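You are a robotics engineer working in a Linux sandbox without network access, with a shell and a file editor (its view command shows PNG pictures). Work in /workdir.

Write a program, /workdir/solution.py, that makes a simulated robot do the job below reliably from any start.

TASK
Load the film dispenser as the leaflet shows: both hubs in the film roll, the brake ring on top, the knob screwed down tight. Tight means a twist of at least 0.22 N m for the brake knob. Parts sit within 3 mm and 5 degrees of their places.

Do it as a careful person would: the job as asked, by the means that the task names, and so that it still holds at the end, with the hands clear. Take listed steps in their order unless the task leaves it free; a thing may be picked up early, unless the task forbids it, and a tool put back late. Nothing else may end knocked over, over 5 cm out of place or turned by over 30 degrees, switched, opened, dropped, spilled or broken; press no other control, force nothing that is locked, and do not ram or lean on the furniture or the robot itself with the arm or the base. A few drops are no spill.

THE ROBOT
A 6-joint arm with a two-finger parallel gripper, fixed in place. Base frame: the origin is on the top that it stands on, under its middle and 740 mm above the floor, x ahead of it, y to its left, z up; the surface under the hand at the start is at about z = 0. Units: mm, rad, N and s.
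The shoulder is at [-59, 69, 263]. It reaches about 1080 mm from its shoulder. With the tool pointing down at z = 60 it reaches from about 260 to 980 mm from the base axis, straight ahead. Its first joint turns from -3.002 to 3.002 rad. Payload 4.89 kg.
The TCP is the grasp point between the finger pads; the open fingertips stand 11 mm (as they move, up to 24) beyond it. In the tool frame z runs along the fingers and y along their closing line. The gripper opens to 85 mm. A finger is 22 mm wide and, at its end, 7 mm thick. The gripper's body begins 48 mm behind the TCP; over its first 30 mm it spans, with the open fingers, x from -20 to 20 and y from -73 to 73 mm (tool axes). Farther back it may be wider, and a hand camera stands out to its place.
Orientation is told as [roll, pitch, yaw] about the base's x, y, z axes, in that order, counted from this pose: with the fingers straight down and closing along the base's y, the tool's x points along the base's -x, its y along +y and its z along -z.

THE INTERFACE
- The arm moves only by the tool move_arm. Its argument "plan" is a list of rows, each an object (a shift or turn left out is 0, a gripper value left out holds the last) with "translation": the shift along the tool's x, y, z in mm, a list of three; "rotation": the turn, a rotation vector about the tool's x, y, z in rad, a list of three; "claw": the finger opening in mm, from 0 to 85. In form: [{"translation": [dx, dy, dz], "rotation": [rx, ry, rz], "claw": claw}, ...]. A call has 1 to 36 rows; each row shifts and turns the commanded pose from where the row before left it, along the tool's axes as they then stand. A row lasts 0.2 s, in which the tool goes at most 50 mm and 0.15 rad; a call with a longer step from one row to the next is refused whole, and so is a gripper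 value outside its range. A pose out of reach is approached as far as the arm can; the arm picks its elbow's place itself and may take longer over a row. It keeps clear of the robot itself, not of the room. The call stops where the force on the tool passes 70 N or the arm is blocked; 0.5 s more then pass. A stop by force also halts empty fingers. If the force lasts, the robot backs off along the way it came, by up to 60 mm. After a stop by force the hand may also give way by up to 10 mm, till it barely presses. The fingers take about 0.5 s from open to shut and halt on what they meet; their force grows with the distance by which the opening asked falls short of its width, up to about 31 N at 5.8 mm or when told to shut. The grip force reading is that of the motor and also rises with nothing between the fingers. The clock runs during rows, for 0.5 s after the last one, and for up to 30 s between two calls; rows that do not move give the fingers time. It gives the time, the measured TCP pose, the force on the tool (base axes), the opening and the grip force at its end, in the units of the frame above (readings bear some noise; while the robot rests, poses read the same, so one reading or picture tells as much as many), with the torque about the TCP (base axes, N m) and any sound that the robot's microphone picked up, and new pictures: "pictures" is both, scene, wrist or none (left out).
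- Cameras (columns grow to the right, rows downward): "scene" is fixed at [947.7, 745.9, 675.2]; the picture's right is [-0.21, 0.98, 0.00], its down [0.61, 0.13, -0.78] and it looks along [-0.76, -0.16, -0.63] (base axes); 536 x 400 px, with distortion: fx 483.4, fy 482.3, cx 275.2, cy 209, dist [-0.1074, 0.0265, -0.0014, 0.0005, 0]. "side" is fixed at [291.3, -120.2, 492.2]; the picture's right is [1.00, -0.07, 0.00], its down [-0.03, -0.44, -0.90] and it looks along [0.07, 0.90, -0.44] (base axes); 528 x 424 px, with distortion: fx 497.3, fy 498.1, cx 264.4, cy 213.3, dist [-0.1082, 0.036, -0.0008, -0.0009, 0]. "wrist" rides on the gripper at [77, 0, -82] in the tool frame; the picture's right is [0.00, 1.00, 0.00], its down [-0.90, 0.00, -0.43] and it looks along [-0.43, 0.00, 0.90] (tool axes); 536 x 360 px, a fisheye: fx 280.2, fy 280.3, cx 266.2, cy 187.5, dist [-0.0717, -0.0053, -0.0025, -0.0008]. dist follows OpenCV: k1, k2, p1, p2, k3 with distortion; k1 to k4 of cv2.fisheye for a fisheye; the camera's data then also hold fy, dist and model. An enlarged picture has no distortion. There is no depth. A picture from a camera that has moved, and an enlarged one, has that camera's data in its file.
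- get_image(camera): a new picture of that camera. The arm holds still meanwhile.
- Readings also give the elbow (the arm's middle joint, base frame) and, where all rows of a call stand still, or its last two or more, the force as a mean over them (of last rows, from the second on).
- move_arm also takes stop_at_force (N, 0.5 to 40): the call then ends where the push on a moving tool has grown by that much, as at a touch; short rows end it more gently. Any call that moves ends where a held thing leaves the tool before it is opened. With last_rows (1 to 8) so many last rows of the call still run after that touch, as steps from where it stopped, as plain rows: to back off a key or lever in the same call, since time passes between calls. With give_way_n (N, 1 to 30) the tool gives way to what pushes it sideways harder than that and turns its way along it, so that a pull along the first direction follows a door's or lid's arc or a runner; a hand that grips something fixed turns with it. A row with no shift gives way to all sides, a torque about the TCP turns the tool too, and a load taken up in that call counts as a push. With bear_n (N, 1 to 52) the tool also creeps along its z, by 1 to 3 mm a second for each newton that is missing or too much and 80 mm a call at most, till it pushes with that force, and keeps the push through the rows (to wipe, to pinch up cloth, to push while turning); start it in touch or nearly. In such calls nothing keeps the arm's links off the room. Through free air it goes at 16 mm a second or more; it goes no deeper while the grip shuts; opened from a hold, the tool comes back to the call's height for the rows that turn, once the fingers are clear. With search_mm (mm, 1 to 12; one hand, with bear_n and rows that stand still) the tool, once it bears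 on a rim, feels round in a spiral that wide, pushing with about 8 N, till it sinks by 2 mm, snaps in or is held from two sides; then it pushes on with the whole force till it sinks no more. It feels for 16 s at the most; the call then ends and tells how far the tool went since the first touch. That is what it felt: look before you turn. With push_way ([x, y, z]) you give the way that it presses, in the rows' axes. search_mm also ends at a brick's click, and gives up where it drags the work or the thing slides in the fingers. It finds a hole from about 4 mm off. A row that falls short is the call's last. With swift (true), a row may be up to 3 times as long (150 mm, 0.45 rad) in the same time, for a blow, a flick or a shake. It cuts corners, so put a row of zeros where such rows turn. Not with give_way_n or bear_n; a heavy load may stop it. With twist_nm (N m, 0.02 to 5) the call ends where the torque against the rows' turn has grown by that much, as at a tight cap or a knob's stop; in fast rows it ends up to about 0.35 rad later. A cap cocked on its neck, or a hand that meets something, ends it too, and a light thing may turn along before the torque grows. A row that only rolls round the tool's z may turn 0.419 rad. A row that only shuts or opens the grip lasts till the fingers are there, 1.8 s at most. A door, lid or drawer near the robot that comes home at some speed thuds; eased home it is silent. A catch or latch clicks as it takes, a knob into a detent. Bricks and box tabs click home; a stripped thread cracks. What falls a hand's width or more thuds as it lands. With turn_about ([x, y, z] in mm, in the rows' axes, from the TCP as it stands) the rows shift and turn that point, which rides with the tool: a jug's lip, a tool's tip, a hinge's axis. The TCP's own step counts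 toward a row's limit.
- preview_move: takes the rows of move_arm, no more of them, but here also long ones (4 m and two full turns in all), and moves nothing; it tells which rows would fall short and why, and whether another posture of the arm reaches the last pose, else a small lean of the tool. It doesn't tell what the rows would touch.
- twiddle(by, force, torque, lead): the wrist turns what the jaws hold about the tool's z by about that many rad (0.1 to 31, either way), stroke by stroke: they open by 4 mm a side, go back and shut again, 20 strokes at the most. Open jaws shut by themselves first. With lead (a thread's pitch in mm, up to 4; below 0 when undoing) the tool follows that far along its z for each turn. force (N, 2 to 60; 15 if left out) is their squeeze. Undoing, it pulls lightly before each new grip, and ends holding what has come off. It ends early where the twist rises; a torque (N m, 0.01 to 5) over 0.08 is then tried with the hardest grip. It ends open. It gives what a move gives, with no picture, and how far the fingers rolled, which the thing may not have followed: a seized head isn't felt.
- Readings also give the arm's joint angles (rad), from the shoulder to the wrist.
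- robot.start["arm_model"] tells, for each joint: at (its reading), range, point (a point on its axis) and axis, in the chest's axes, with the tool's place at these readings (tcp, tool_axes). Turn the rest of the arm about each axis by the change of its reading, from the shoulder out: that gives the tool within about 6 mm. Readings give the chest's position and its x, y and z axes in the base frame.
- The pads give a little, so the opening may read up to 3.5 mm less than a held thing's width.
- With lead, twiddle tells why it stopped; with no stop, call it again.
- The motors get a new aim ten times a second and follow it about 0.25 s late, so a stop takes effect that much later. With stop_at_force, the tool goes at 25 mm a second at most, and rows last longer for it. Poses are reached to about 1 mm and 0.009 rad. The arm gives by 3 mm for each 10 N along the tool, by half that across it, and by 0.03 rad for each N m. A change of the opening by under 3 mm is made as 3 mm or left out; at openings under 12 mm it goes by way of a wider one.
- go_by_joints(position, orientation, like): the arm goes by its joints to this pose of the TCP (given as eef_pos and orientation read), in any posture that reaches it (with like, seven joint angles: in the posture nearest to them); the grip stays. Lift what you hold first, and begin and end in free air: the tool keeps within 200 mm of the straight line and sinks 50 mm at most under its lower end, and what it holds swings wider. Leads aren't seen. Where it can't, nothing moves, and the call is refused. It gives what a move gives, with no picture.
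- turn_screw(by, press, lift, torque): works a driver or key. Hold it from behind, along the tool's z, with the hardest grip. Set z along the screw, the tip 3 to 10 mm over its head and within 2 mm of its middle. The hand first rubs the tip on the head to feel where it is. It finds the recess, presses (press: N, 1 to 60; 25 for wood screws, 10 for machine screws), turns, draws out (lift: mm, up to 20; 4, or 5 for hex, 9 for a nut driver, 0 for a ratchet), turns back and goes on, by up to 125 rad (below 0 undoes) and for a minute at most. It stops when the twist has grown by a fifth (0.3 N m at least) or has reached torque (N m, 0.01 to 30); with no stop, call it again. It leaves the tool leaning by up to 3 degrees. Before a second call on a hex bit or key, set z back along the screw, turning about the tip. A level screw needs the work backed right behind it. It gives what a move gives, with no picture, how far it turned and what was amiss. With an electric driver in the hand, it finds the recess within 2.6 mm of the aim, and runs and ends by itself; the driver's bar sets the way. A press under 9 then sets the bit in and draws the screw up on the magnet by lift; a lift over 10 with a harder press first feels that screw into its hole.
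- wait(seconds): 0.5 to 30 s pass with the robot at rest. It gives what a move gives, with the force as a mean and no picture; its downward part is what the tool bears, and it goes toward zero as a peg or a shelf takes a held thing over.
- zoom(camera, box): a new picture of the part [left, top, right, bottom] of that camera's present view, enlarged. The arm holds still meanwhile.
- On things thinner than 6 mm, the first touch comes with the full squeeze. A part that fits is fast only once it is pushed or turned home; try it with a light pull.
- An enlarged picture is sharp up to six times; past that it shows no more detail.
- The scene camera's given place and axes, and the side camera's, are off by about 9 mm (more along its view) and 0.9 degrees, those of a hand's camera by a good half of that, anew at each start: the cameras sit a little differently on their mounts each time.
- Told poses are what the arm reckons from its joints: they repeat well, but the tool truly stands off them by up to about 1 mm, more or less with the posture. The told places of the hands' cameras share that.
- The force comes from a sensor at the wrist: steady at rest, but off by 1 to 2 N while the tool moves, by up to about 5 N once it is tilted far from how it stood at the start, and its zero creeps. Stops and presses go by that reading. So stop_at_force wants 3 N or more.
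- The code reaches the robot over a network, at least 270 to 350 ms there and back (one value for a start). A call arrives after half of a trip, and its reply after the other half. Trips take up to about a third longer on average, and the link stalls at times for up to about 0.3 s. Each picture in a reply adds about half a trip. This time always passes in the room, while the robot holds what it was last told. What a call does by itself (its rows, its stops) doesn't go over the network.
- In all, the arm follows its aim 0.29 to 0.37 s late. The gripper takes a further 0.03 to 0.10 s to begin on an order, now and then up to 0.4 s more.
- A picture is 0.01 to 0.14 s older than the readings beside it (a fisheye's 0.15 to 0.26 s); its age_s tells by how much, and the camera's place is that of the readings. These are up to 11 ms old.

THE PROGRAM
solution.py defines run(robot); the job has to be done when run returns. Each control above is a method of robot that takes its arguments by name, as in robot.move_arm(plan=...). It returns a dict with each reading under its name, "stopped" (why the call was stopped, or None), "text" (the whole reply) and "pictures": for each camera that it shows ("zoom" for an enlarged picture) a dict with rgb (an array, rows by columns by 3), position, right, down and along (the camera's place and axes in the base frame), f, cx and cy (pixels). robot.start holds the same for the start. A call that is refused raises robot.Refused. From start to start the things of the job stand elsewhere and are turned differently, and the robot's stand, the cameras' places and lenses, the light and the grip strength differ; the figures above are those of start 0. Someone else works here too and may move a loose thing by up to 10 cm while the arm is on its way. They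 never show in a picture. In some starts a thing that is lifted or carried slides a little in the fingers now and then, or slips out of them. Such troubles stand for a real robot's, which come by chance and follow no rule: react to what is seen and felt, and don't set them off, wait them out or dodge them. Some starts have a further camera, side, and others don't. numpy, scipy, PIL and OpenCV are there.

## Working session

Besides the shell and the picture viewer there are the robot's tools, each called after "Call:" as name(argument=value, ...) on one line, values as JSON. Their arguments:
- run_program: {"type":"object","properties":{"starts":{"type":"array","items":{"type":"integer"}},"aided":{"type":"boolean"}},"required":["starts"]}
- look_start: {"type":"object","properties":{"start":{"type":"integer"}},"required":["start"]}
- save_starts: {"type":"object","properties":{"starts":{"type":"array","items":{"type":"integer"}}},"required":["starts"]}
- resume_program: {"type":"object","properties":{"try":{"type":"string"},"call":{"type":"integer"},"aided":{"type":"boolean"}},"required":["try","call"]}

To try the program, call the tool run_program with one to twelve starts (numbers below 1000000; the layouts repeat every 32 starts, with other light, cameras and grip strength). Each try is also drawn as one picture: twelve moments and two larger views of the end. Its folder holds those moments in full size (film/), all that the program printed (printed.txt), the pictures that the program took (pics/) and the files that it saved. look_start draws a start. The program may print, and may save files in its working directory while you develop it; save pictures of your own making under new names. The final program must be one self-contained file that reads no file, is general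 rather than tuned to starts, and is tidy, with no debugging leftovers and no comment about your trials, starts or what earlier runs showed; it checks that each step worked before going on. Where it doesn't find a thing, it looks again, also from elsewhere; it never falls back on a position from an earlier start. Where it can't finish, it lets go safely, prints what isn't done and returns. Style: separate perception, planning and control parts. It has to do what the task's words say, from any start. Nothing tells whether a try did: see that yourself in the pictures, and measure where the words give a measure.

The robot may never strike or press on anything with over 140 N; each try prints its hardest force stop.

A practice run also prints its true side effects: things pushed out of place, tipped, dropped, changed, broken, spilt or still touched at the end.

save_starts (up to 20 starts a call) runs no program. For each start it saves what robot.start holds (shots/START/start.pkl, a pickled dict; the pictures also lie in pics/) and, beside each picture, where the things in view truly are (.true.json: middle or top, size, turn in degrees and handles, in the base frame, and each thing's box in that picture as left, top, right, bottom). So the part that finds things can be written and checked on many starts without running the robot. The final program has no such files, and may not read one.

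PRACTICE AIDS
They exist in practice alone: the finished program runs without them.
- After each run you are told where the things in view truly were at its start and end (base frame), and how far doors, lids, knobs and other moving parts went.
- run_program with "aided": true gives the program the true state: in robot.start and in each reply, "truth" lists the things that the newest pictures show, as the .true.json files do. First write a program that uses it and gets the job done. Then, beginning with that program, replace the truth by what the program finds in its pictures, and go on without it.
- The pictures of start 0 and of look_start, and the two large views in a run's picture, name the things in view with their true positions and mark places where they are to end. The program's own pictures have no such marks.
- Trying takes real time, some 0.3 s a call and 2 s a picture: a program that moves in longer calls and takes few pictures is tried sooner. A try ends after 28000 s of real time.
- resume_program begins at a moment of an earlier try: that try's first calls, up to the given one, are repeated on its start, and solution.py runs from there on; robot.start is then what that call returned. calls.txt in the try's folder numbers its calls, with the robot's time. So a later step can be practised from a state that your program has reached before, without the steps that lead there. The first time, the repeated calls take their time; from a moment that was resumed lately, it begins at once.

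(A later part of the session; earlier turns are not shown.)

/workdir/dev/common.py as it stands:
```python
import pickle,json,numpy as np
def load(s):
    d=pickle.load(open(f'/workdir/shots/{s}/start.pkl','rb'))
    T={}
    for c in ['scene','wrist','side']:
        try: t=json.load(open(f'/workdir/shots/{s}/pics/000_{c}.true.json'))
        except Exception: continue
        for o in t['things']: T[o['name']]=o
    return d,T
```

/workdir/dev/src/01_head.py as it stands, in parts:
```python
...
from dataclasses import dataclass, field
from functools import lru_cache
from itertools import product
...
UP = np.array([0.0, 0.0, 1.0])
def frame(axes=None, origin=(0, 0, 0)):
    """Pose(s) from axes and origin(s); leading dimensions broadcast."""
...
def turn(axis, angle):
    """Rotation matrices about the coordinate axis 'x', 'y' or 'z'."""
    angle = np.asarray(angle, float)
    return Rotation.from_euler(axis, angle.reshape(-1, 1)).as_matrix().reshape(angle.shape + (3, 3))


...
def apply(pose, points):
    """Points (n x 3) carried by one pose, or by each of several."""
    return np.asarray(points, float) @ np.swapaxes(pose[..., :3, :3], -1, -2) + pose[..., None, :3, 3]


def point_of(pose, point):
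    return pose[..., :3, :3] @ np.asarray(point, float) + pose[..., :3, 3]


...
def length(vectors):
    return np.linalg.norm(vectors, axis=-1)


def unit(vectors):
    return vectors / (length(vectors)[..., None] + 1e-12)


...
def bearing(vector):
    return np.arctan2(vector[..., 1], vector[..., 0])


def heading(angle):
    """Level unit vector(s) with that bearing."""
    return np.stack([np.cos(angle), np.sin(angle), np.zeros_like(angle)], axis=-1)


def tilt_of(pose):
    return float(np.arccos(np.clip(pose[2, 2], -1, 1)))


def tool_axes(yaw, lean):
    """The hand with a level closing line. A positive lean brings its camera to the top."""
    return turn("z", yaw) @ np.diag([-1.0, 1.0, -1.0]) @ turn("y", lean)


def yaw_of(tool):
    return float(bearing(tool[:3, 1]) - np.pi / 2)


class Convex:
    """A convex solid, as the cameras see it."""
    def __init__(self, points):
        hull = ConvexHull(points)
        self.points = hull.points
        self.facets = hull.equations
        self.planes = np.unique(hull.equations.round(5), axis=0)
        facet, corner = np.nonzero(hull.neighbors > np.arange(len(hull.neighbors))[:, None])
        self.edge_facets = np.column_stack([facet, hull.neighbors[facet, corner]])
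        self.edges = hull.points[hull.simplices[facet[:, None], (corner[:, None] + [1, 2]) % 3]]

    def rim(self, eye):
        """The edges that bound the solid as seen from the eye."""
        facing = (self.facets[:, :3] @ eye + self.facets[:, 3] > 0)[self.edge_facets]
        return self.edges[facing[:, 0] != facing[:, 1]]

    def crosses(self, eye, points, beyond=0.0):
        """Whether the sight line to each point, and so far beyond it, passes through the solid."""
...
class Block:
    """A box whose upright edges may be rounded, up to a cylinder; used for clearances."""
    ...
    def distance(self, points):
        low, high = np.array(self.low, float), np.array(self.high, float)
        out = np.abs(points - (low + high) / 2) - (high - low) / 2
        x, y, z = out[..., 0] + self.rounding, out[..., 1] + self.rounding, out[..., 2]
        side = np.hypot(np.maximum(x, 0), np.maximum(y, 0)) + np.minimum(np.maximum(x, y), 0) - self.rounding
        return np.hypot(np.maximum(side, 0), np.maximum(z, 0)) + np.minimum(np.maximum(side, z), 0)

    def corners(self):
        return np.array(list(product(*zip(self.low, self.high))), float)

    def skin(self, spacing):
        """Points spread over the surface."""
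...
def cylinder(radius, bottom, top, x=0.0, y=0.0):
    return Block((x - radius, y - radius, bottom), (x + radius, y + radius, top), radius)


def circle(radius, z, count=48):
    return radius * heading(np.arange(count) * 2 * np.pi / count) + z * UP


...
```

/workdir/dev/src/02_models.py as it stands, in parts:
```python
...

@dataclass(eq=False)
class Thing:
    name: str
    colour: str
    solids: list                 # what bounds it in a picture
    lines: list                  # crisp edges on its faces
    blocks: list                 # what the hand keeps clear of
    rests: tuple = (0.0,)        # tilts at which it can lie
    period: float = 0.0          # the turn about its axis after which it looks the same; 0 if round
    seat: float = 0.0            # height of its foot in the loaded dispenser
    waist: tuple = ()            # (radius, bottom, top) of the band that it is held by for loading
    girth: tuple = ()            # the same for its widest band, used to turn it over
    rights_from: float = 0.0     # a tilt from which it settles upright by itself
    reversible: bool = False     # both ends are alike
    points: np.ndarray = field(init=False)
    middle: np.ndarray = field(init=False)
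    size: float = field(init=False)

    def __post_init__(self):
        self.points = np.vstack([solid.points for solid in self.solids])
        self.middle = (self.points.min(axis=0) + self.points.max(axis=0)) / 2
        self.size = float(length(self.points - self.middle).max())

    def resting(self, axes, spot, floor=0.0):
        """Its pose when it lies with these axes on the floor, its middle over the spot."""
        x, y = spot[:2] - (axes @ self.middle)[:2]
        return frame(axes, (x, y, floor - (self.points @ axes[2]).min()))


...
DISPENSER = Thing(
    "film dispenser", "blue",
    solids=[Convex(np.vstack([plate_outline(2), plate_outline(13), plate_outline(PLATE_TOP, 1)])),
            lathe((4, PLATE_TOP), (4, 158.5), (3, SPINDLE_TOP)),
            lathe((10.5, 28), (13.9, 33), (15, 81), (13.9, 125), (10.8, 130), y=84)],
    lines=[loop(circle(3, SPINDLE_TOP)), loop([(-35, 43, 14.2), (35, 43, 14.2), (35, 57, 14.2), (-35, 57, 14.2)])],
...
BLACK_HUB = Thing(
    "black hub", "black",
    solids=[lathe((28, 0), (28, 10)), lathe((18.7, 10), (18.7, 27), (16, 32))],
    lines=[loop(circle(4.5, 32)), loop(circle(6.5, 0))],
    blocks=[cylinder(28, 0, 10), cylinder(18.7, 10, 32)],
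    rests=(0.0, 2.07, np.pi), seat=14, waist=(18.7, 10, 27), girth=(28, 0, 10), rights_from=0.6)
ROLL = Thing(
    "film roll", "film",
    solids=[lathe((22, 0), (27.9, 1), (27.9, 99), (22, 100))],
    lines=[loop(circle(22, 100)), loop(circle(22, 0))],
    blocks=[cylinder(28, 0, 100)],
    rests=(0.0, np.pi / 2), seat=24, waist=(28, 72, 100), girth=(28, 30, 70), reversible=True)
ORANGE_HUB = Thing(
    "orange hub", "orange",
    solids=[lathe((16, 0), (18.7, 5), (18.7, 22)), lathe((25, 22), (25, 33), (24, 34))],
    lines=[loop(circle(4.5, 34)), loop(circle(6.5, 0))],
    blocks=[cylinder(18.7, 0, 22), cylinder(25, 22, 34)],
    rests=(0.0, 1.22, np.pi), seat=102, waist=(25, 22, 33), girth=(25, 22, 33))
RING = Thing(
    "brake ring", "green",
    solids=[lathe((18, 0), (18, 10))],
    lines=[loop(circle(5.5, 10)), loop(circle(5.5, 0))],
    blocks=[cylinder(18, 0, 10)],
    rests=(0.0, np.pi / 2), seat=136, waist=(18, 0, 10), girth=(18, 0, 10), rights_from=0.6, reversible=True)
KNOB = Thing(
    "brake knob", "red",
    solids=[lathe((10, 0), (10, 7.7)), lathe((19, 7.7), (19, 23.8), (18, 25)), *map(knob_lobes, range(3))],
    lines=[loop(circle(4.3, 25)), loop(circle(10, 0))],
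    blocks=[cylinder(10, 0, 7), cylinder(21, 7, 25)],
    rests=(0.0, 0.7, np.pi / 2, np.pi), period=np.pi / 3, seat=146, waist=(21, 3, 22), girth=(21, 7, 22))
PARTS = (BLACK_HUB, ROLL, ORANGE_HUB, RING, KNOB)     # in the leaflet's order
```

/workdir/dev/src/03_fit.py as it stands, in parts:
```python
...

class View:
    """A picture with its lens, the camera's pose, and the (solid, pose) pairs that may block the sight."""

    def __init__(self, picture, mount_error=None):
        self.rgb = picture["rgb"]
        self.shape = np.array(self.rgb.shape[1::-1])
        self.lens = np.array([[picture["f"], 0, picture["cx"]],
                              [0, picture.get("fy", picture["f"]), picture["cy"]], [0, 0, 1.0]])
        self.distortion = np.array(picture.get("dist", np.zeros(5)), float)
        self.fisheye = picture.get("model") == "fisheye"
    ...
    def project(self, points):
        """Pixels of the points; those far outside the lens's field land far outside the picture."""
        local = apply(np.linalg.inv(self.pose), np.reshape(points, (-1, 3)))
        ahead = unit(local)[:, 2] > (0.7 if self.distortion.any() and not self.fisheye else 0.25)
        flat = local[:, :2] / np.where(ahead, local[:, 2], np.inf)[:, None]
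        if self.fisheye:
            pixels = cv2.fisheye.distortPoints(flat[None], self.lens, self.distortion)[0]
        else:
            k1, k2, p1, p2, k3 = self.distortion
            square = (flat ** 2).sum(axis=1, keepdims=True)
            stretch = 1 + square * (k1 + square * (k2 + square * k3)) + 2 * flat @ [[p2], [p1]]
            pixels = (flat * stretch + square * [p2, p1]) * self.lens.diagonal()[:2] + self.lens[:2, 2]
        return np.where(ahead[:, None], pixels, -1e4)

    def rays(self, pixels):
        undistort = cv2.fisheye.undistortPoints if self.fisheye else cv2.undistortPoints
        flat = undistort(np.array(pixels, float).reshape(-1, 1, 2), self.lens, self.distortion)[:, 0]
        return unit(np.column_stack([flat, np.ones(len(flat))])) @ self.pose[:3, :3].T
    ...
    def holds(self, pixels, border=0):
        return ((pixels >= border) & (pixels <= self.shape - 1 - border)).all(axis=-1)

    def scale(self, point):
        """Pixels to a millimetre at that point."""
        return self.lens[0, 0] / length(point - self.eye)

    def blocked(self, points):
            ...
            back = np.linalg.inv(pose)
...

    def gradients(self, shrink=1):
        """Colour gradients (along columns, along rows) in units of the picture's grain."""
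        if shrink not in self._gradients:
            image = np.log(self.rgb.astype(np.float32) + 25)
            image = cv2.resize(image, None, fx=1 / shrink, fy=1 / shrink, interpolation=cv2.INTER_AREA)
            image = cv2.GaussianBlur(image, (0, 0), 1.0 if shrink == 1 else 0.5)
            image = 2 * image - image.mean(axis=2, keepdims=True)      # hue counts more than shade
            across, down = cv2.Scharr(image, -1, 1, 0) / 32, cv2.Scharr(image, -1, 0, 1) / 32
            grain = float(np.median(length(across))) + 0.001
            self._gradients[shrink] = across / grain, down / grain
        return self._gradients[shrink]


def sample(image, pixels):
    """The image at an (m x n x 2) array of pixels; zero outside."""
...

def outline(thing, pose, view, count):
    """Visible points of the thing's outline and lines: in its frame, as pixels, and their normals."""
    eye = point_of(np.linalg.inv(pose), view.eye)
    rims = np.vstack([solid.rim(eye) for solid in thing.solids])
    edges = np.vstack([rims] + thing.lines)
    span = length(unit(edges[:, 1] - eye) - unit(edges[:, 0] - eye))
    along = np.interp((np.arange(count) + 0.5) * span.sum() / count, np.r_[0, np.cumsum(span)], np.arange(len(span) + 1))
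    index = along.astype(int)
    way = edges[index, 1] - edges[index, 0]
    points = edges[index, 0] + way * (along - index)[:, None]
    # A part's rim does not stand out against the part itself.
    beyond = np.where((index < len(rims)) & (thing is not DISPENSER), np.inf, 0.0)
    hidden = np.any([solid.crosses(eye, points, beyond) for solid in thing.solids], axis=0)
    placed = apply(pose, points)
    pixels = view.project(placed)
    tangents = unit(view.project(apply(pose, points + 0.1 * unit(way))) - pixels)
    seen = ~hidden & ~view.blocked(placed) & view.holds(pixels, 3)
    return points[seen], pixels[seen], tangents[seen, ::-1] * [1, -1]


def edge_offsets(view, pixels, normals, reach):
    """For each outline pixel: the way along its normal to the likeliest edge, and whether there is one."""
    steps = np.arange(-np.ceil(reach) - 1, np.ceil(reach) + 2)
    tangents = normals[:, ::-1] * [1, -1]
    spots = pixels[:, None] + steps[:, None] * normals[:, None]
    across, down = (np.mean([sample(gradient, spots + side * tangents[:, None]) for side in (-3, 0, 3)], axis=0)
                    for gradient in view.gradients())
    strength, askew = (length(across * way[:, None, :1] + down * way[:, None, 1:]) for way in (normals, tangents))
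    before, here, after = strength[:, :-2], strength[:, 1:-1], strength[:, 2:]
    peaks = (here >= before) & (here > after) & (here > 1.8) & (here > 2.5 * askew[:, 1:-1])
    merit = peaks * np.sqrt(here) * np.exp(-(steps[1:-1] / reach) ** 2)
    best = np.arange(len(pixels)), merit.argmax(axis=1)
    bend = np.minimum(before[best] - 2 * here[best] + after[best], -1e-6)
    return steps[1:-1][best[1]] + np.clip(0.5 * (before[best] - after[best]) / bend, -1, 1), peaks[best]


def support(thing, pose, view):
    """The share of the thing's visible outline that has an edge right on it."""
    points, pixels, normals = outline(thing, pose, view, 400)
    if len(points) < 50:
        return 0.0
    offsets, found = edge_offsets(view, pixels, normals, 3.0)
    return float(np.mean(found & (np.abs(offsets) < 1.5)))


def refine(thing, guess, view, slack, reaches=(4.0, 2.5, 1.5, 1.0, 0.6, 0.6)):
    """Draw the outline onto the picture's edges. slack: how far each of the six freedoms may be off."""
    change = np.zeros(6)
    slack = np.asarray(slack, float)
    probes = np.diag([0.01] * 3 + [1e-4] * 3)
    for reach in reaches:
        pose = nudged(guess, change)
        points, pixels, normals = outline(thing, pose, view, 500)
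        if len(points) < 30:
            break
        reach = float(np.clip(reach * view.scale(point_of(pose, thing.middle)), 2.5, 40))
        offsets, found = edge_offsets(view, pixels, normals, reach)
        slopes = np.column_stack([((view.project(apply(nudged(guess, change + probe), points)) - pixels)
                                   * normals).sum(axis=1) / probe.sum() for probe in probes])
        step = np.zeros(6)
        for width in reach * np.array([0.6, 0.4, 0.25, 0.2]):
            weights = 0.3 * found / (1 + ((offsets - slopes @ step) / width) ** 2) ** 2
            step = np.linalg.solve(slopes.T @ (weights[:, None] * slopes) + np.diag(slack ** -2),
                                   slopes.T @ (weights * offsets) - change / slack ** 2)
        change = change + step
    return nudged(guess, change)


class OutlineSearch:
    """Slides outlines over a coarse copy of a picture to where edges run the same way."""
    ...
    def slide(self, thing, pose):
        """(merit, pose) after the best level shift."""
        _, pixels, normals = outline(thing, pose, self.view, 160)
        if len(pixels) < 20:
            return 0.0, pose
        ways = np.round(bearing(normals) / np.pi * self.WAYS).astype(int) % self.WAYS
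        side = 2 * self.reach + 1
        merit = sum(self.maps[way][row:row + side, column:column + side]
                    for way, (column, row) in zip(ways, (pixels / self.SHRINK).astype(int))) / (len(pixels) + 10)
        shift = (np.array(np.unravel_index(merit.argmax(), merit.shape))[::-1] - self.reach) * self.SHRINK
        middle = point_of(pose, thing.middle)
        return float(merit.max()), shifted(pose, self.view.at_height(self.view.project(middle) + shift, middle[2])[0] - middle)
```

View /workdir/dev/a.png

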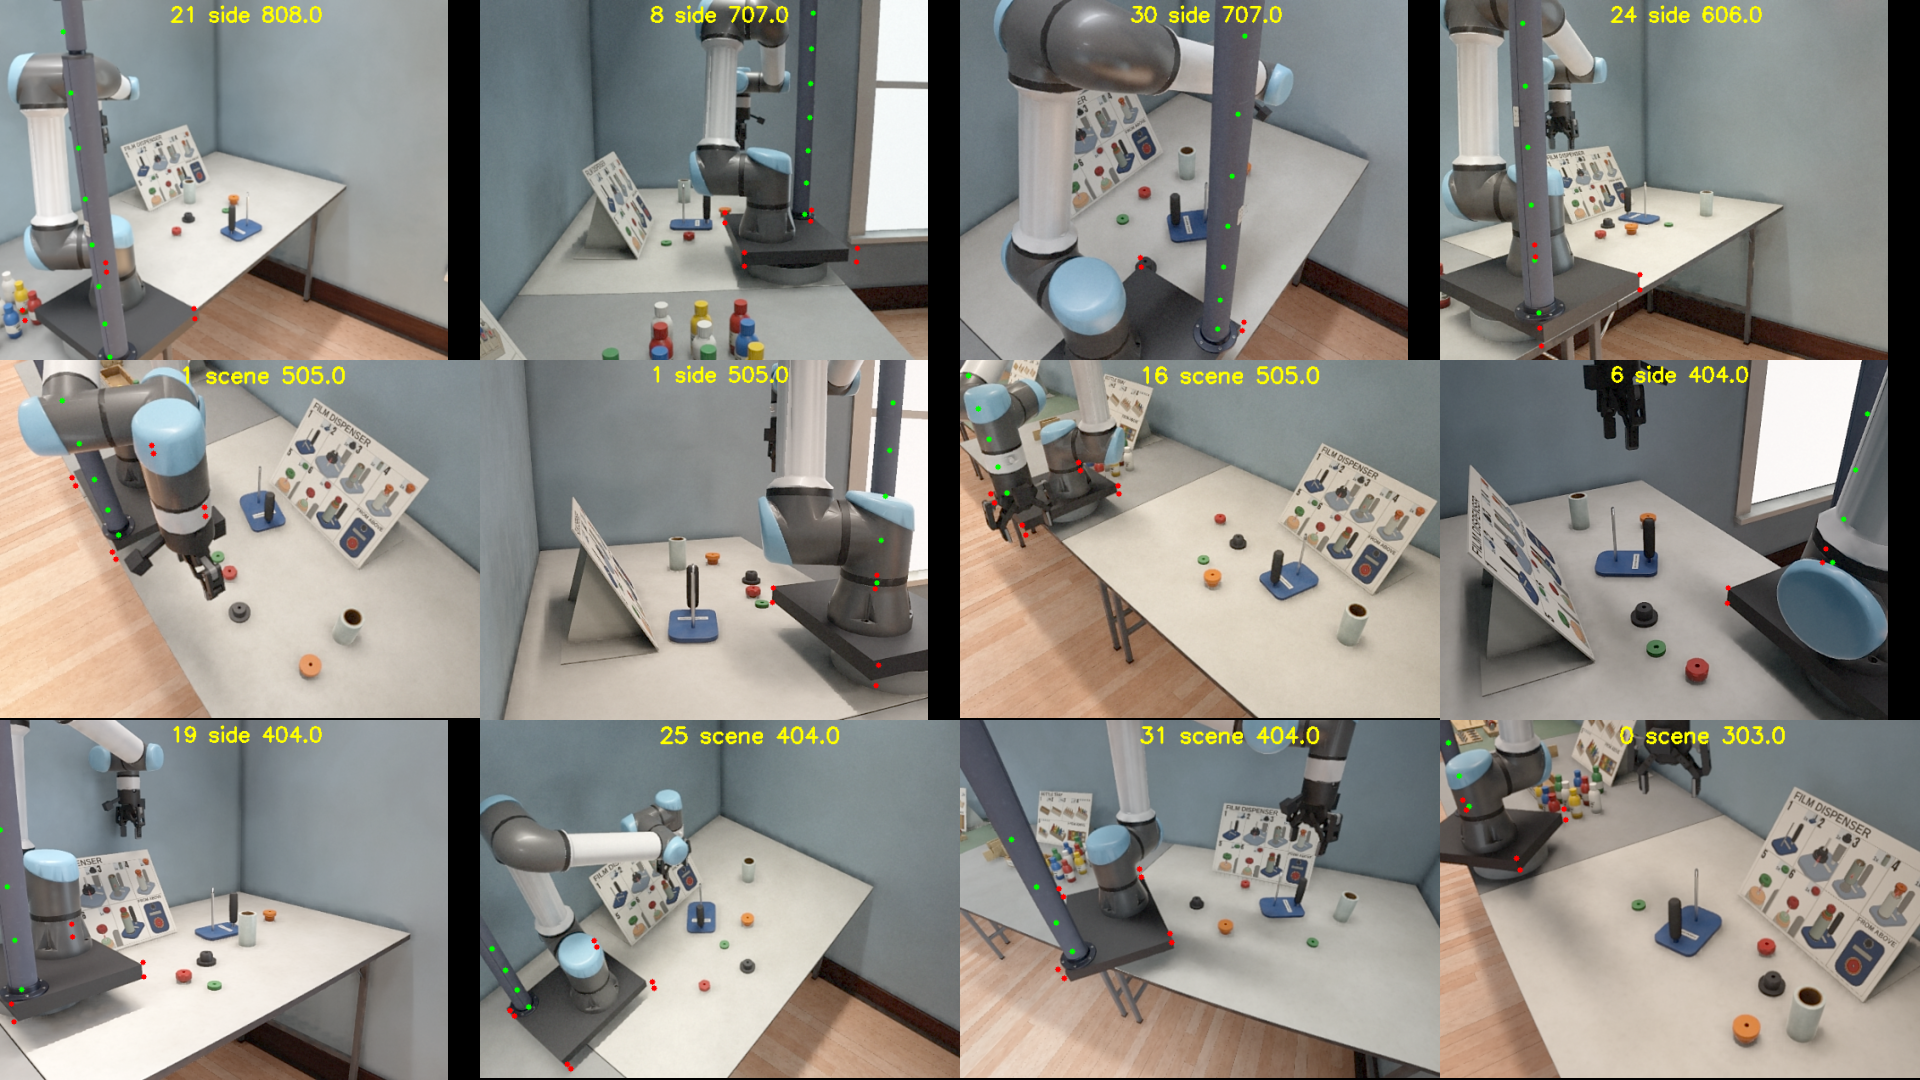

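```bash
cd /workdir && python - <<'E'
s=open('dev/src/01_head.py').read()
s=s.replace("""        self.points = hull.points
""","""        self.points, self.volume = hull.points, hull.volume
""")
s=s.replace("@dataclass\nclass Block","@dataclass(frozen=True)\nclass Block")
s=s.replace('''    def corners(self):''','''    def raised(self, height):
        return Block(self.low[:2] + (self.low[2] + height,), self.high[:2] + (self.high[2] + height,), self.rounding)

    def corners(self):''')
s=s.replace('''def tilt_of(pose):''','''def all_round(count):
    return np.arange(count) * 2 * np.pi / count


def tilt_of(pose):''').replace("heading(np.arange(count) * 2 * np.pi / count)","heading(all_round(count))")
s=s.replace('''    return float(bearing(tool[:3, 1]) - np.pi / 2)''','''    return bearing(tool[..., :3, 1]) - np.pi / 2''')
open('dev/src/01_head.py','w').write(s)

s=open('dev/src/02_models.py').read()
s=s.replace("    colour: str\n","    colours: tuple\n")
for c in['blue','black','orange','green','red']: s=s.replace(f', "{c}",\n',f', ("{c}",),\n')
s=s.replace(', "film",\n',', ("film", "black"),\n')
s=s.replace("(self.points.min(axis=0) + self.points.max(axis=0)) / 2","""np.average([solid.points.mean(axis=0) for solid in self.solids], axis=0,
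                                 weights=[solid.volume for solid in self.solids])""")
s=s.rstrip()+'''


@lru_cache(maxsize=None)
def dispenser_with(count):
    """The dispenser with its first few parts on their seats, as one thing."""
    parts = PARTS[:count]
    return Thing(
        DISPENSER.name, DISPENSER.colours,
        solids=DISPENSER.solids + [Convex(solid.points + part.seat * UP) for part in parts for solid in part.solids],
        lines=DISPENSER.lines + [line + part.seat * UP for part in parts for line in part.lines],
        blocks=DISPENSER.blocks + [block.raised(part.seat) for part in parts for block in part.blocks],
        period=DISPENSER.period)


# The leaflet's frame has its origin at the middle of its foot; it leans back towards +y and the wall.
LEAFLET_FACE = frame(turn("x", np.pi / 3))
LEAFLET_CARD = Block((-210, 0, -4), (210, 305, 0))
LEAFLET_PROP = Block((-210, 60, 0), (210, 195, 100))
LEAFLET_PRINT = {
    "green": [(-151, 78), (-115, 129)],
    "red": [(-49, 76), (-14, 129), (42, 117), (155, 48)],
    "orange": [(186, 262), (143, 230)],
    "blue": [(-171, 162), (-125, 182), (-116, 256), (28, 30), (87, 57), (126, 100), (181, 100), (127, 27), (186, 27)],
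    "black": [(-50, 202), (-15, 261), (-136, 217), (70, 100)],
    "white": [(72, 289), (145, 289), (-180, 99), (-78, 99), (-180, 217), (85, 19), (-118, 156), (18, 100), (16, 217)]}
WALL = Block((-2000, 195, 0), (2000, 2000, 2000))
BENCH = Block((-680, -620, -50), (680, 195, 200))     # where things are sought, in the leaflet's frame

STAND = (Block((-128, -213, 0), (150, 140, 100)), cylinder(75, 100, 345, x=60), cylinder(25, 100, 1200, x=-90, y=-172))

PAD_HALF_WIDTH = 11.0
PAD_LENGTH = 37.5
WIDEST_OPENING = 85.0


def fingertip(opening):
    """How far the fingertips stand beyond the TCP."""
    return float(np.interp(opening, (0, 37, 50, 60, 85), (24, 23, 21.2, 19, 11)))


@dataclass
class Hand:
    """The hand in the tool frame, with its solids for hiding and its skin (less the fingers) for clearances."""
    blocks: list
    solids: list
    skin: np.ndarray
    tips: np.ndarray


@lru_cache(maxsize=None)
def hand_model(opening):
    half, tip = opening / 2, fingertip(opening)

    def both_sides(reach, inner, outer, back, front):
        return [Block((-reach, inner, back), (reach, outer, front)), Block((-reach, -outer, back), (reach, -inner, front))]

    fingers = (both_sides(PAD_HALF_WIDTH, half, half + 7, tip - PAD_LENGTH, tip)
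               + both_sides(PAD_HALF_WIDTH, half, half + 13, tip - PAD_LENGTH, tip - 7))
    body = (both_sides(15, half + 1, half + 31, tip - 58, tip - 37)
            + both_sides(19.5, max(half - 14, 8), max(half + 31, 62), -95, tip - 52)
            + [Block((-19.5, -38, -103), (19.5, 38, -48)), cylinder(37.5, -153, -103), cylinder(42, -242, -153),
               Block((-54, -20, -121), (-30, 20, -84)),
               Block((37, -6, -130), (66, 6, -111)), Block((65, -12, -116), (99, 12, -84))])
    return Hand(fingers + body, [Convex(block.corners()) for block in fingers + body[:5]],
                np.vstack([block.skin(25) for block in body]), np.vstack([block.corners() for block in fingers]))

'''
open('dev/src/02_models.py','w').write(s)

s=open('dev/src/03_fit.py').read()
s=s.replace('''
class View:''','''
# Bounds on log(red / green), log(blue / green) and log(brightness), each counted from the bench's own.
COLOURS = {
    "black": ((-0.25, -0.35, -9), (0.35, 0.2, -0.75)),
    "white": ((-0.12, -0.12, -0.7), (0.12, 0.12, 9)),
    "film": ((-0.17, -0.08, -1.2), (-0.04, 0.025, 0.3)),
    "orange": ((0.33, -9, -1.5), (1.3, -0.45, 9)),
    "green": ((-9, -9, -2), (-0.22, -0.15, 9)),
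    "red": ((0.5, -0.28, -2), (9, 0.2, 9)),
    "blue": ((-9, 0.16, -2), (0.0, 9, 9))}


class View:''')
s=s.replace('''    def gradients(self''','''    @cached_property
    def tones(self):
        red, green, blue = np.log(cv2.GaussianBlur(self.rgb.astype(np.float32), (0, 0), 1.0) + 5).transpose(2, 0, 1)
        tones = np.dstack([red - green, blue - green, np.max([red, green, blue], axis=0)])
        greys = tones[(np.abs(tones[..., :2] - (0, -0.04)) < (0.17, 0.2)).all(axis=2)]
        if len(greys) < 100:
            return tones - (0, 0, 5)
        return tones - np.median(greys[greys[:, 2] > np.percentile(greys[:, 2], 90) - 0.6], axis=0)

    def shows(self, colour):
        """One where the picture has that colour, else zero."""
        low, high = COLOURS[colour]
        return ((self.tones > low) & (self.tones < high)).all(axis=2).astype(np.float32)

    def gradients(self''')
a=s.index('def outline'); b=s.index('def edge_offsets')
s=s[:a]+'''def outline(thing, pose, view, spacing):
    """Visible points of the thing's outline and lines, so many pixels apart: in its frame, as pixels, and their normals."""
    eye = point_of(np.linalg.inv(pose), view.eye)
    rims = np.vstack([solid.rim(eye) for solid in thing.solids])
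    edges = np.vstack([rims] + thing.lines)
    ends = np.cumsum(length(unit(edges[:, 1] - eye) - unit(edges[:, 0] - eye))) * view.lens[0, 0]
    along = np.interp(np.arange(0, ends[-1], spacing), np.r_[0, ends], np.arange(len(ends) + 1))
    index = np.minimum(along.astype(int), len(ends) - 1)
    way = edges[index, 1] - edges[index, 0]
    points = edges[index, 0] + way * (along - index)[:, None]
    # The rim of a part of one colour does not stand out against the part itself.
    beyond = np.where((index < len(rims)) & (thing in PARTS), np.inf, 0.0)
    bare = ~np.any([solid.crosses(eye, points, beyond) for solid in thing.solids], axis=0)
    points, way = points[bare], way[bare]
    pixels = view.project(apply(pose, points))
    tangents = unit(view.project(apply(pose, points + 0.1 * unit(way))) - pixels)
    seen = ~view.blocked(apply(pose, points)) & view.holds(pixels, 3)
    return points[seen], pixels[seen], tangents[seen, ::-1] * [1, -1]


'''+s[b:]
s=s.replace("view, 400)","view, 3)").replace("view, 500)","view, 3)").replace("self.view, 160)","self.view, 9)")
s=s.rstrip()+'''


def colour_share(thing, pose, view):
    """The share of the thing's visible bulk that has its colour."""
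    body = max(thing.solids[:2], key=lambda solid: solid.volume).points
    middle = body.mean(axis=0)
    points = apply(pose, np.vstack([middle + share * (body - middle) for share in (0.4, 0.8)]))
    pixels = view.project(points)
    pixels = pixels[view.holds(pixels) & ~view.blocked(points)]
    if len(pixels) == 0:
        return 0.0
    return float(sum(sample(view.shows(colour), pixels[None]).mean() for colour in thing.colours))


@dataclass
class Match:
    pose: np.ndarray
    merit: float


def match(thing, guess, view, slack):
    """The refined pose, with a merit from 0 to 1 for how well edges and colour bear it out."""
    pose = refine(thing, guess, view, slack)
    return Match(pose, support(thing, pose, view) * min(1.0, 0.5 + 3 * colour_share(thing, pose, view)))


def best_match(thing, guesses, search, slack):
    slid = sorted((search.slide(thing, guess) for guess in guesses), key=lambda found: -found[0])
    return max((match(thing, pose, search.view, slack) for _, pose in slid[:6]), key=lambda found: found.merit)


def attitudes(thing, tilts):
    """The axes that tell apart how the thing looks at these tilts."""
    for tilt in tilts:
        lying = 0 < tilt < np.pi
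        spins = np.arange(0, thing.period - 0.01, np.pi / 6 if lying else np.pi / 12) if thing.period else [0.0]
        for yaw, spin in product(all_round(16) if lying else [0.0], spins):
            yield turn("z", yaw) @ turn("y", tilt) @ turn("z", spin)


SURE, LIKELY = 0.8, 0.6                                    # merits of a match
STANDING = (10, 10, 1.0, 0.003, 0.003, 0.3)                # slacks: flat on a surface of known height,
LYING = (10, 10, 1.5, 0.04, 0.04, 0.3)                     # on its side,
ANYHOW = (10, 10, 10, 0.3, 0.3, 0.3)                       # or propped against something


def recognise(thing, view, spot, reach, floors, standing=STANDING):
    """The best match for the thing within reach of the spot, however it lies on one of the floors."""
    search = OutlineSearch(view, reach * view.scale(spot))
    trials = [((0.0,), standing)]
    if thing in PARTS:
        trials += [(thing.rests[1:], LYING), (np.arange(0.35, np.pi / 2 if thing.reversible else np.pi, 0.4), ANYHOW)]
    best = Match(frame(origin=spot), 0.0)
    for tilts, slack in trials:
        guesses = [thing.resting(axes, spot, floor) for axes in attitudes(thing, tilts) for floor in floors]
        found = best_match(thing, guesses, search, slack)
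        if found.merit > best.merit + 0.08:
            best = found
        if best.merit > SURE:
            break
    return best


PLAN_STEP = 6.0
PLAN_GRID = np.stack(np.meshgrid(np.arange(-500, 1250, PLAN_STEP), np.arange(-1150, 1150, PLAN_STEP), [0.0]), axis=-1)[:, :, 0]


def from_above(view, image, height):
    """The image laid out on the plan grid, as if all that it shows were at that height."""
    return sample(image, view.project(PLAN_GRID + height * UP).reshape(PLAN_GRID.shape[:2] + (2,)))


def colour_spots(thing, view):
    """Places where a patch of the thing's colour and size stands out, the likeliest first."""
    spots, merits = [], []
    radius = min(thing.size, 60.0 if thing not in PARTS else 28.0) / PLAN_STEP
    for colour, height in zip(thing.colours, (thing.solids[0].points[:, 2].mean(), thing.points[:, 2].max())):
        plan = from_above(view, view.shows(colour), height)
        merit = cv2.GaussianBlur(plan, (0, 0), 0.6 * radius) - cv2.GaussianBlur(plan, (0, 0), 2.2 * radius)
        peaks = (merit > 0.12) & (merit == ndimage.maximum_filter(merit, int(3 * radius)))
        spots.append(PLAN_GRID[peaks] + height * UP)
        merits.append(merit[peaks] * (1.0 if colour == thing.colours[0] else 0.6))
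    spots = np.vstack(spots)[np.argsort(-np.concatenate(merits))]
    return spots[~view.blocked(spots)]


def find_leaflet(view):
    """The pose at which the leaflet's coloured prints fall on patches of their colours."""
    prints = []
    for colour, places in LEAFLET_PRINT.items():
        image = view.shows(colour)
        for point in apply(LEAFLET_FACE, [(u, v, 0) for u, v in places]):
            near = cv2.dilate(from_above(view, image, point[2]), np.ones((3, 3)))
            prints.append((point, cv2.GaussianBlur(near, (0, 0), 1.0)))
    best = Match(frame(), 0.0)
    for axes in turn("z", all_round(180)):
        merit = sum(np.roll(plan, -np.round((axes @ point)[1::-1] / PLAN_STEP).astype(int), axis=(0, 1))
                    for point, plan in prints) / len(prints)
        if merit.max() > best.merit:
            best = Match(frame(axes, PLAN_GRID.reshape(-1, 3)[merit.argmax()]), float(merit.max()))
    return best

'''
s=s.replace('''        if self.fisheye:
            pixels = cv2.fisheye.distortPoints(flat[None], self.lens, self.distortion)[0]
        else:
            k1, k2, p1, p2, k3 = self.distortion
            square = (flat ** 2).sum(axis=1, keepdims=True)
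            stretch = 1 + square * (k1 + square * (k2 + square * k3)) + 2 * flat @ [[p2], [p1]]
            pixels = (flat * stretch + square * [p2, p1]) * self.lens.diagonal()[:2] + self.lens[:2, 2]
        return np.where(ahead[:, None], pixels, -1e4)''','''        square = (flat ** 2).sum(axis=1, keepdims=True)
        if self.fisheye:
            angle = np.arctan(np.sqrt(square))
            flat = unit(flat) * angle * np.polyval([*self.distortion[::-1], 1], angle ** 2)
        else:
            k1, k2, p1, p2, k3 = self.distortion
            flat = flat * (np.polyval([k3, k2, k1, 1], square) + 2 * flat @ [[p2], [p1]]) + square * [p2, p1]
        return np.where(ahead[:, None], flat * self.lens.diagonal()[:2] + self.lens[:2, 2], -1e4)''')
open('dev/src/03_fit.py','w').write(s)
E
sed -i 's/from functools import lru_cache/from functools import cached_property, lru_cache/' dev/src/01_head.py
cat > dev/det.py <<'E'
import sys,pickle,time; sys.path.insert(0,'dev')
exec(''.join(open(f'dev/src/{f}').read() for f in['01_head.py','02_models.py','03_fit.py']))
from common import load
np.set_printoptions(precision=0,suppress=True,linewidth=200)
K={'film dispenser':dispenser_with(0),'black hub':BLACK_HUB,'stretch film roll':ROLL,'orange hub':ORANGE_HUB,'brake ring':RING,'brake knob':KNOB}
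LF={}; ext=[]
for s in range(40):
    d,T=load(s); V={c:View(p) for c,p in d['pictures'].items()}; t=time.time()
    F={c:find_leaflet(v) for c,v in V.items()}; dt=time.time()-t
    b=max(F.values(),key=lambda f:f.merit); ref=b.pose
    if 'leaflet' in T:
        R=turn('z',np.radians(T['leaflet']['yaw'])); ref=frame(R,np.array(T['leaflet']['centre'])*[1,1,0]+R@[0,-96.5,0])
    LF[s]=ref; inv=np.linalg.inv(ref)
    line=f"{s} {'T' if 'leaflet' in T else '-'} "+' '.join(f"{c[:2]} {f.merit:.2f}{(inv@f.pose)[:2,3]}" for c,f in F.items())
    for c,v in V.items():
        v.blockers=[(Convex(LEAFLET_CARD.corners()),b.pose@LEAFLET_FACE)]
        if c=='wrist': v.blockers+=[(h,frame(tool_axes(0,0),d['eef_pos'])) for h in hand_model(85).solids]
        line+=f' |{c[:2]} '
        for n,k in K.items():
            sp=colour_spots(k,v); sp=sp[BENCH.distance(apply(np.linalg.inv(b.pose),sp))<0]; P=np.array(T[n]['centre']); ext.append(point_of(inv,P))
            e=length((sp-P)[:,:2]); i=np.nonzero(e<50)[0]; line+=(str(min(i[0],9)) if len(i) else 'x')
    print(line)
print(dt,np.min(ext,0),np.max(ext,0)); pickle.dump(LF,open('dev/leaf.pkl','wb'))
E
python dev/det.py
```

```text
0 T sc 0.93[3. 5.] wr 0.79[ 4. -4.] si 0.96[-5. -4.] |sc 000000 |wr 000000 |si 000000
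1 - sc 0.96[0. 0.] wr 0.49[ 252. -114.] si 0.56[ -90. -186.] |sc x30000 |wr x00000 |si 00xx00
2 - sc 0.93[0. 0.] wr 0.55[ 120. -138.] si 0.90[16. 28.] |sc 000000 |wr 000000 |si 008x0x
3 - sc 0.96[-15. -22.] wr 0.47[-223. -290.] si 0.99[0. 0.] |sc 000000 |wr x0x000 |si 009000
4 - sc 0.99[0. 0.] wr 0.53[-180. -261.] si 0.95[30.  2.] |sc 000000 |wr 000000 |si 019x00
5 T sc 0.90[ 9. 17.] wr 0.56[209.  80.] si 0.74[ 5. 12.] |sc 000000 |wr 000000 |si 009000
6 T sc 0.98[-31.  12.] wr 0.86[ 0. -3.] si 0.77[ 6. -2.] |sc 00000x |wr 000000 |si 00x000
7 - sc 0.96[0. 0.] wr 0.59[ 103. -154.] si 0.70[-31. -29.] |sc 010000 |wr 000x00 |si 000000
8 - sc 0.93[0. 0.] wr 0.58[246. -79.] si 0.55[6. 6.] |sc 003000 |wr 000000 |si 0xx000
9 T sc 0.97[18. 11.] wr 0.53[ 183. -118.] si 0.93[ 6. 41.] |sc 000000 |wr 000x00 |si 00xx00
10 - sc 0.91[0. 0.] wr 0.45[  68. -249.] si 0.89[40. 73.] |sc 000000 |wr 000000 |si 002x0x
11 T sc 0.98[-11.  25.] wr 0.76[ 3. -5.] si 0.78[ 7. -0.] |sc 000000 |wr 000x00 |si 100000
12 - sc 0.78[-24.   0.] wr 0.49[ 168. -324.] si 0.95[0. 0.] |sc 000000 |wr x000xx |si 100x00
13 - sc 0.98[0. 0.] wr 0.78[21.  5.] si 0.91[29.  6.] |sc 000000 |wr 000000 |si 000000
14 - sc 0.84[-12.  12.] wr 0.54[18. 24.] si 0.97[0. 0.] |sc 000000 |wr 00x000 |si 009x00
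15 T sc 0.69[-21.   1.] wr 0.69[ 1. 13.] si 0.95[ 5. -0.] |sc 120000 |wr 00000x |si 019000
16 - sc 0.96[-10.  16.] wr 0.51[ -14. -138.] si 0.97[0. 0.] |sc 000000 |wr 00x000 |si 009000
17 T sc 0.98[-5. 13.] wr 0.90[ 7. -1.] si 0.79[ 2. -5.] |sc 000000 |wr 020000 |si x0x000
18 - sc 0.94[0. 0.] wr 0.56[150. -95.] si 0.91[30.  5.] |sc 000000 |wr 0300x0 |si 000000
19 T sc 0.95[-14.  27.] wr 0.50[ 158. -132.] si 0.74[-22. -15.] |sc 000000 |wr 000x00 |si 00x000
20 T sc 0.97[ 8. -9.] wr 0.70[-0. -9.] si 0.80[ 0. -0.] |sc 000000 |wr 000000 |si 209000
21 - sc 0.84[-0.  0.] wr 0.52[-253. -207.] si 0.67[37. 17.] |sc 000000 |wr 0x0xx0 |si 02x000
22 T sc 0.94[ -2. -31.] wr 0.90[16.  8.] si 0.97[-0. -1.] |sc 000000 |wr 000x00 |si 000000
23 T sc 0.98[-5. 14.] wr 0.55[ 71. -88.] si 0.87[-1.  1.] |sc 000000 |wr 000000 |si 009x00
24 - sc 0.89[0. 0.] wr 0.54[-13. -18.] si 0.68[12. -0.] |sc 100000 |wr 00x0x0 |si 02xx0x
25 T sc 0.81[10. 30.] wr 0.64[-2. -0.] si 0.94[-8. 18.] |sc 100000 |wr 00000x |si 00x000
26 - sc 0.77[19. 29.] wr 0.52[ -72. -222.] si 0.89[0. 0.] |sc 000000 |wr 0000x0 |si 002000
27 - sc 0.97[0. 0.] wr 0.36[ 283. -327.] si 0.76[-4. 21.] |sc 000000 |wr 0xx0xx |si 000000
28 - sc 0.96[0. 0.] wr 0.46[  56. -313.] si 0.91[-22. -20.] |sc 000000 |wr 000000 |si 002000
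29 T sc 0.97[-5. -2.] wr 0.76[ 4. -3.] si 0.96[13. 40.] |sc 000000 |wr 01x000 |si 00xx00
30 - sc 0.94[0. 0.] wr 0.55[  -5. -210.] si 0.75[ -4. -48.] |sc 002000 |wr 0000x0 |si 190x00
31 - sc 0.75[0. 0.] wr 0.66[-28.  73.] si 0.53[-16.  43.] |sc 000000 |wr 000x00 |si 00x000
32 T sc 0.98[-1. 17.] wr 0.81[8. 1.] si 0.96[ 3. 13.] |sc 000000 |wr 0xx00x |si 219000
33 - sc 0.79[6. 6.] wr 0.49[ 132. -468.] si 0.95[0. 0.] |sc 100000 |wr x00000 |si 314x00
34 T sc 0.84[  1. -18.] wr 0.65[-1. 13.] si 0.82[10. -1.] |sc 000000 |wr 010000 |si 000x00
35 - sc 0.97[0. 0.] wr 0.52[-289. -202.] si 0.94[13.  4.] |sc 000000 |wr x01000 |si 009000
36 - sc 0.98[0. 0.] wr 0.41[  94. -187.] si 0.97[ 16. -10.] |sc 000000 |wr x00000 |si 000000
37 T sc 0.97[-21.  12.] wr 0.79[-12.  -5.] si 0.91[-4. -5.] |sc 000000 |wr 00xx00 |si 000000
38 - sc 0.98[0. 0.] wr 0.59[328.  40.] si 0.39[ 237. -192.] |sc 010000 |wr 000000 |si x9xxxx
39 - sc 0.83[-22. -53.] wr 0.55[  5. 336.] si 0.94[ 0. -0.] |sc x0x000 |wr 000000 |si 000000
2.6793110370635986 [-357. -457.    5.] [531. -13.  80.]
```

```bash
cd /workdir && sed -n '/===== brake ring/,$p' runs/007_start27/printed.txt | grep -v "^{" | cut -c1-260 | tail -38
```

```text
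===== brake ring
go t 137.0 [ 12.4 504.4 260.4] err [ 1.4 -1.6  0.4] [-0.  2.  3.] F [0.7, -0.3, -0.2] T [0.04, 0.12, -0.01] w 84.7 0.1  []
go t 139.0 [ 11.4 506.7  74.4] err [ 0.4  0.7 -0.1] [-0.  2.  3.] F [0.9, -0.3, 0.3] T [0.03, 0.13, 0.01] w 59.8 0.1  []
go t 141.0 [ 10.7 505.8  74.4] err [-0.3 -0.2 -0.1] [2. 2. 3.] F [1.1, -0.3, 0.6] T [0.03, 0.16, 0.01] w 59.8 0.1  []
go t 144.1 [ 10.8 506.   24.8] err [-0.2  0.   0.3] [ 1.99 -5.   -2.99] F [0.4, -0.3, 1.2] T [0.03, 0.06, 0.01] w 59.8 0.1  []
claw t 146.2 [ 10.8 506.   25. ]  F [0.6, -0.1, 1.2] T [0.01, 0.09, 0.01] w 35.7 28.9  ['mean force: [0.51, 0.14, 1.07]']
go t 148.7 [ 11.4 506.3 199. ] err [ 0.4  0.3 -0.5] [-2.  1. -3.] F [0.5, -1.3, -0.4] T [0.16, 0.08, -0.02] w 35.7 28.6  []
go t 151.9 [245.  733.7 198.8] err [-0.24  0.77 -0.7 ] [-3.23  4.31 -0.01] F [-0.1, -1.5, 0.0] T [0.22, -0.03, -0.01] w 35.7 28.2  []
go t 154.7 [234.5 771.6 191. ] err [-0.38  0.04  0.5 ] [-1.6  -5.61  2.  ] F [0.5, -0.8, 0.6] T [0.11, 0.06, -0.02] w 35.7 29.2  []
go t 156.0 [235.2 771.9 191.3] err [0.32 0.34 0.8 ] [4.31 3.23 2.  ] F [0.9, -0.7, -0.2] T [0.08, 0.11, 0.01] w 35.7 28.1  []
go t 159.3 [235.1 771.9 169.1] err [ 0.22  0.34 -0.4 ] [-4.38  0.89  1.99] F [0.8, -0.3, 0.9] T [0.05, 0.12, 0.01] w 35.7 28.8  []
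bottom at 144.6
go t 161.4 [234.8 771.  161.1] err [-0.08 -0.56  4.6 ] [ 0.78 -2.9   2.  ] F [0.0, -0.8, 1.2] T [0.17, 0.01, -0.02] w 35.7 29.0 stopped in row 4: the force on the tool changed by as much a ["stopped in row 4: the force on the tool changed by as much as was ask
bottom at 136.6
claw t 164.0 [234.8 771.  161.1]  F [0.2, -1.1, 0.1] T [0.15, 0.02, 0.0] w 52.5 0.0  ['mean force: [0.23, -1.19, 0.2]']
go t 167.6 [234.9 770.8 219.2] err [ 0.1 -0.2 -0.8] [ 0.78 -2.9   2.  ] F [-0.3, -1.1, -0.3] T [0.14, -0.04, -0.02] w 52.5 0.1  []
===== brake knob
go t 171.8 [168.3 601.9 260.5] err [-0.7  0.9  0.5] [-0. -2. -3.] F [0.6, -0.3, 0.4] T [0.04, 0.1, 0.0] w 85.0 0.1  []
go t 173.8 [168.1 601.2  76.9] err [-0.9  0.2 -0.1] [ 2.    1.99 -5.  ] F [0.8, -0.7, 1.0] T [0.1, 0.11, 0.01] w 66.5 0.0  []
go t 175.7 [169.  600.9  76.9] err [ 0.  -0.1 -0.1] [2. 2. 3.] F [-0.5, -1.0, 1.2] T [0.14, -0.07, 0.0] w 66.5 0.1  []
go t 178.9 [169.  601.1  27. ] err [0.  0.1 0. ] [-5.    1.01 -3.  ] F [1.0, -0.3, 1.0] T [0.04, 0.13, 0.01] w 66.5 0.0  []
claw t 181.0 [169.  601.1  27.1]  F [0.7, -0.7, 1.1] T [0.09, 0.11, 0.0] w 42.0 28.8  ['mean force: [0.59, -0.66, 1.17]']
go t 183.4 [168.8 600.6 202.5] err [-0.2 -0.4  0.5] [-2.  0. -3.] F [0.1, 0.1, -0.2] T [-0.01, 0.01, -0.01] w 42.0 28.7  []
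go t 186.5 [244.9 732.9 201.8] err [-0.34 -0.03 -0.2 ] [6.23 3.76 5.  ] F [0.0, -0.8, -0.2] T [0.1, -0.02, 0.0] w 42.0 28.6  []
go t 188.9 [234.4 771.4 193.4] err [-0.48 -0.16  0.4 ] [-1.1  -7.54 -2.99] F [1.3, -0.9, -0.4] T [0.12, 0.18, 0.0] w 42.0 28.4  []
go t 190.1 [235.6 771.2 192.9] err [ 0.72 -0.36 -0.1 ] [-0.52  1.93  5.  ] F [1.2, -1.1, 0.2] T [0.16, 0.15, -0.01] w 42.0 29.0  []
go t 192.8 [234.3 771.7 180.6] err [-0.58  0.14  8.6 ] [-0.51  1.93 -3.  ] F [0.6, -0.4, 1.0] T [0.11, 0.08, 0.0] w 42.0 28.5 stopped in row 8: the force on the tool changed by as much a ["stopped in row 8: the force on the tool changed by as much as was asked
bottom at 153.6
go t 195.5 [234.1 771.6 180.5] err [-0.2 -0.1 -0.1] [  1.37  -0.04 125.  ] F [-2.6, 1.8, 0.1] T [0.16, 0.02, 0.05] w 42.0 28.8  ['out of reach, approached as far as the arm can: row 5 (row 5: joint 6 at its end (1 is at the shoulder); short by 1.0 mm and 0.122
go t 196.8 [234.6 771.9 180.5] err [0.5 0.3 0. ] [  1.96   0.36 697.  ] F [-4.2, 2.4, 0.2] T [0.11, -0.21, -0.01] w 42.0 28.6  ['out of reach, approached as far as the arm can: row 1 (row 1: joint 6 at its end (1 is at the shoulder); short by 1.0 mm and 0.14 r
go t 198.0 [235.1 771.6 180.6] err [ 0.5 -0.3  0.1] [  3.26   0.94 699.99] F [-5.0, 2.9, 0.8] T [0.11, -0.22, -0.03] w 42.0 28.6  ['out of reach, approached as far as the arm can: row 1 (row 1: joint 6 at its end (1 is at the shoulder); short by 1.0 mm and 0.1
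go t 199.3 [235.5 771.6 180.8] err [0.4 0.  0.2] [  6.19  -0.76 699.99] F [-4.8, 4.4, 0.6] T [0.15, -0.18, -0.03] w 42.0 28.3  ['out of reach, approached as far as the arm can: row 1 (row 1: joint 6 at its end (1 is at the shoulder); short by 1.0 mm and 0.14 r
tw t 254.7 [235.2 771.9 179.3]  F [0.2, -0.7, 0.2] T [0.1, 0.02, 0.0] w 61.6 0.0  ['mean force: [0.51, -0.55, -0.17]', 'fingers rolled: 12.008', 'strokes: 5']
tw t 309.6 [235.1 773.1 178.1]  F [0.2, -1.5, 0.0] T [0.22, 0.01, -0.01] w 61.6 0.1  ['mean force: [0.38, -1.48, -0.14]', 'fingers rolled: 12.008', 'strokes: 5']
tw t 365.2 [235.4 773.1 176.5]  F [0.3, -0.4, 0.6] T [0.04, 0.03, 0.0] w 61.9 0.1  ['mean force: [0.65, -0.23, 0.46]', 'fingers rolled: 12.008', 'strokes: 5']
tw t 390.5 [235.  773.3 177.3]  F [0.4, -1.0, 1.1] T [0.15, 0.05, 0.0] w 61.9 0.0 the twist at the wrist rose to the torque asked for ['mean force: [0.4, -0.84, 1.0]', 'fingers rolled: 1.396', 'strokes: 3']
go t 393.2 [235.1 772.8 257.5] err [ 0.1 -0.5  0.2] [0. 0. 0.] F [0.3, -0.9, 0.4] T [0.12, 0.03, -0.02] w 61.9 0.0  []
```

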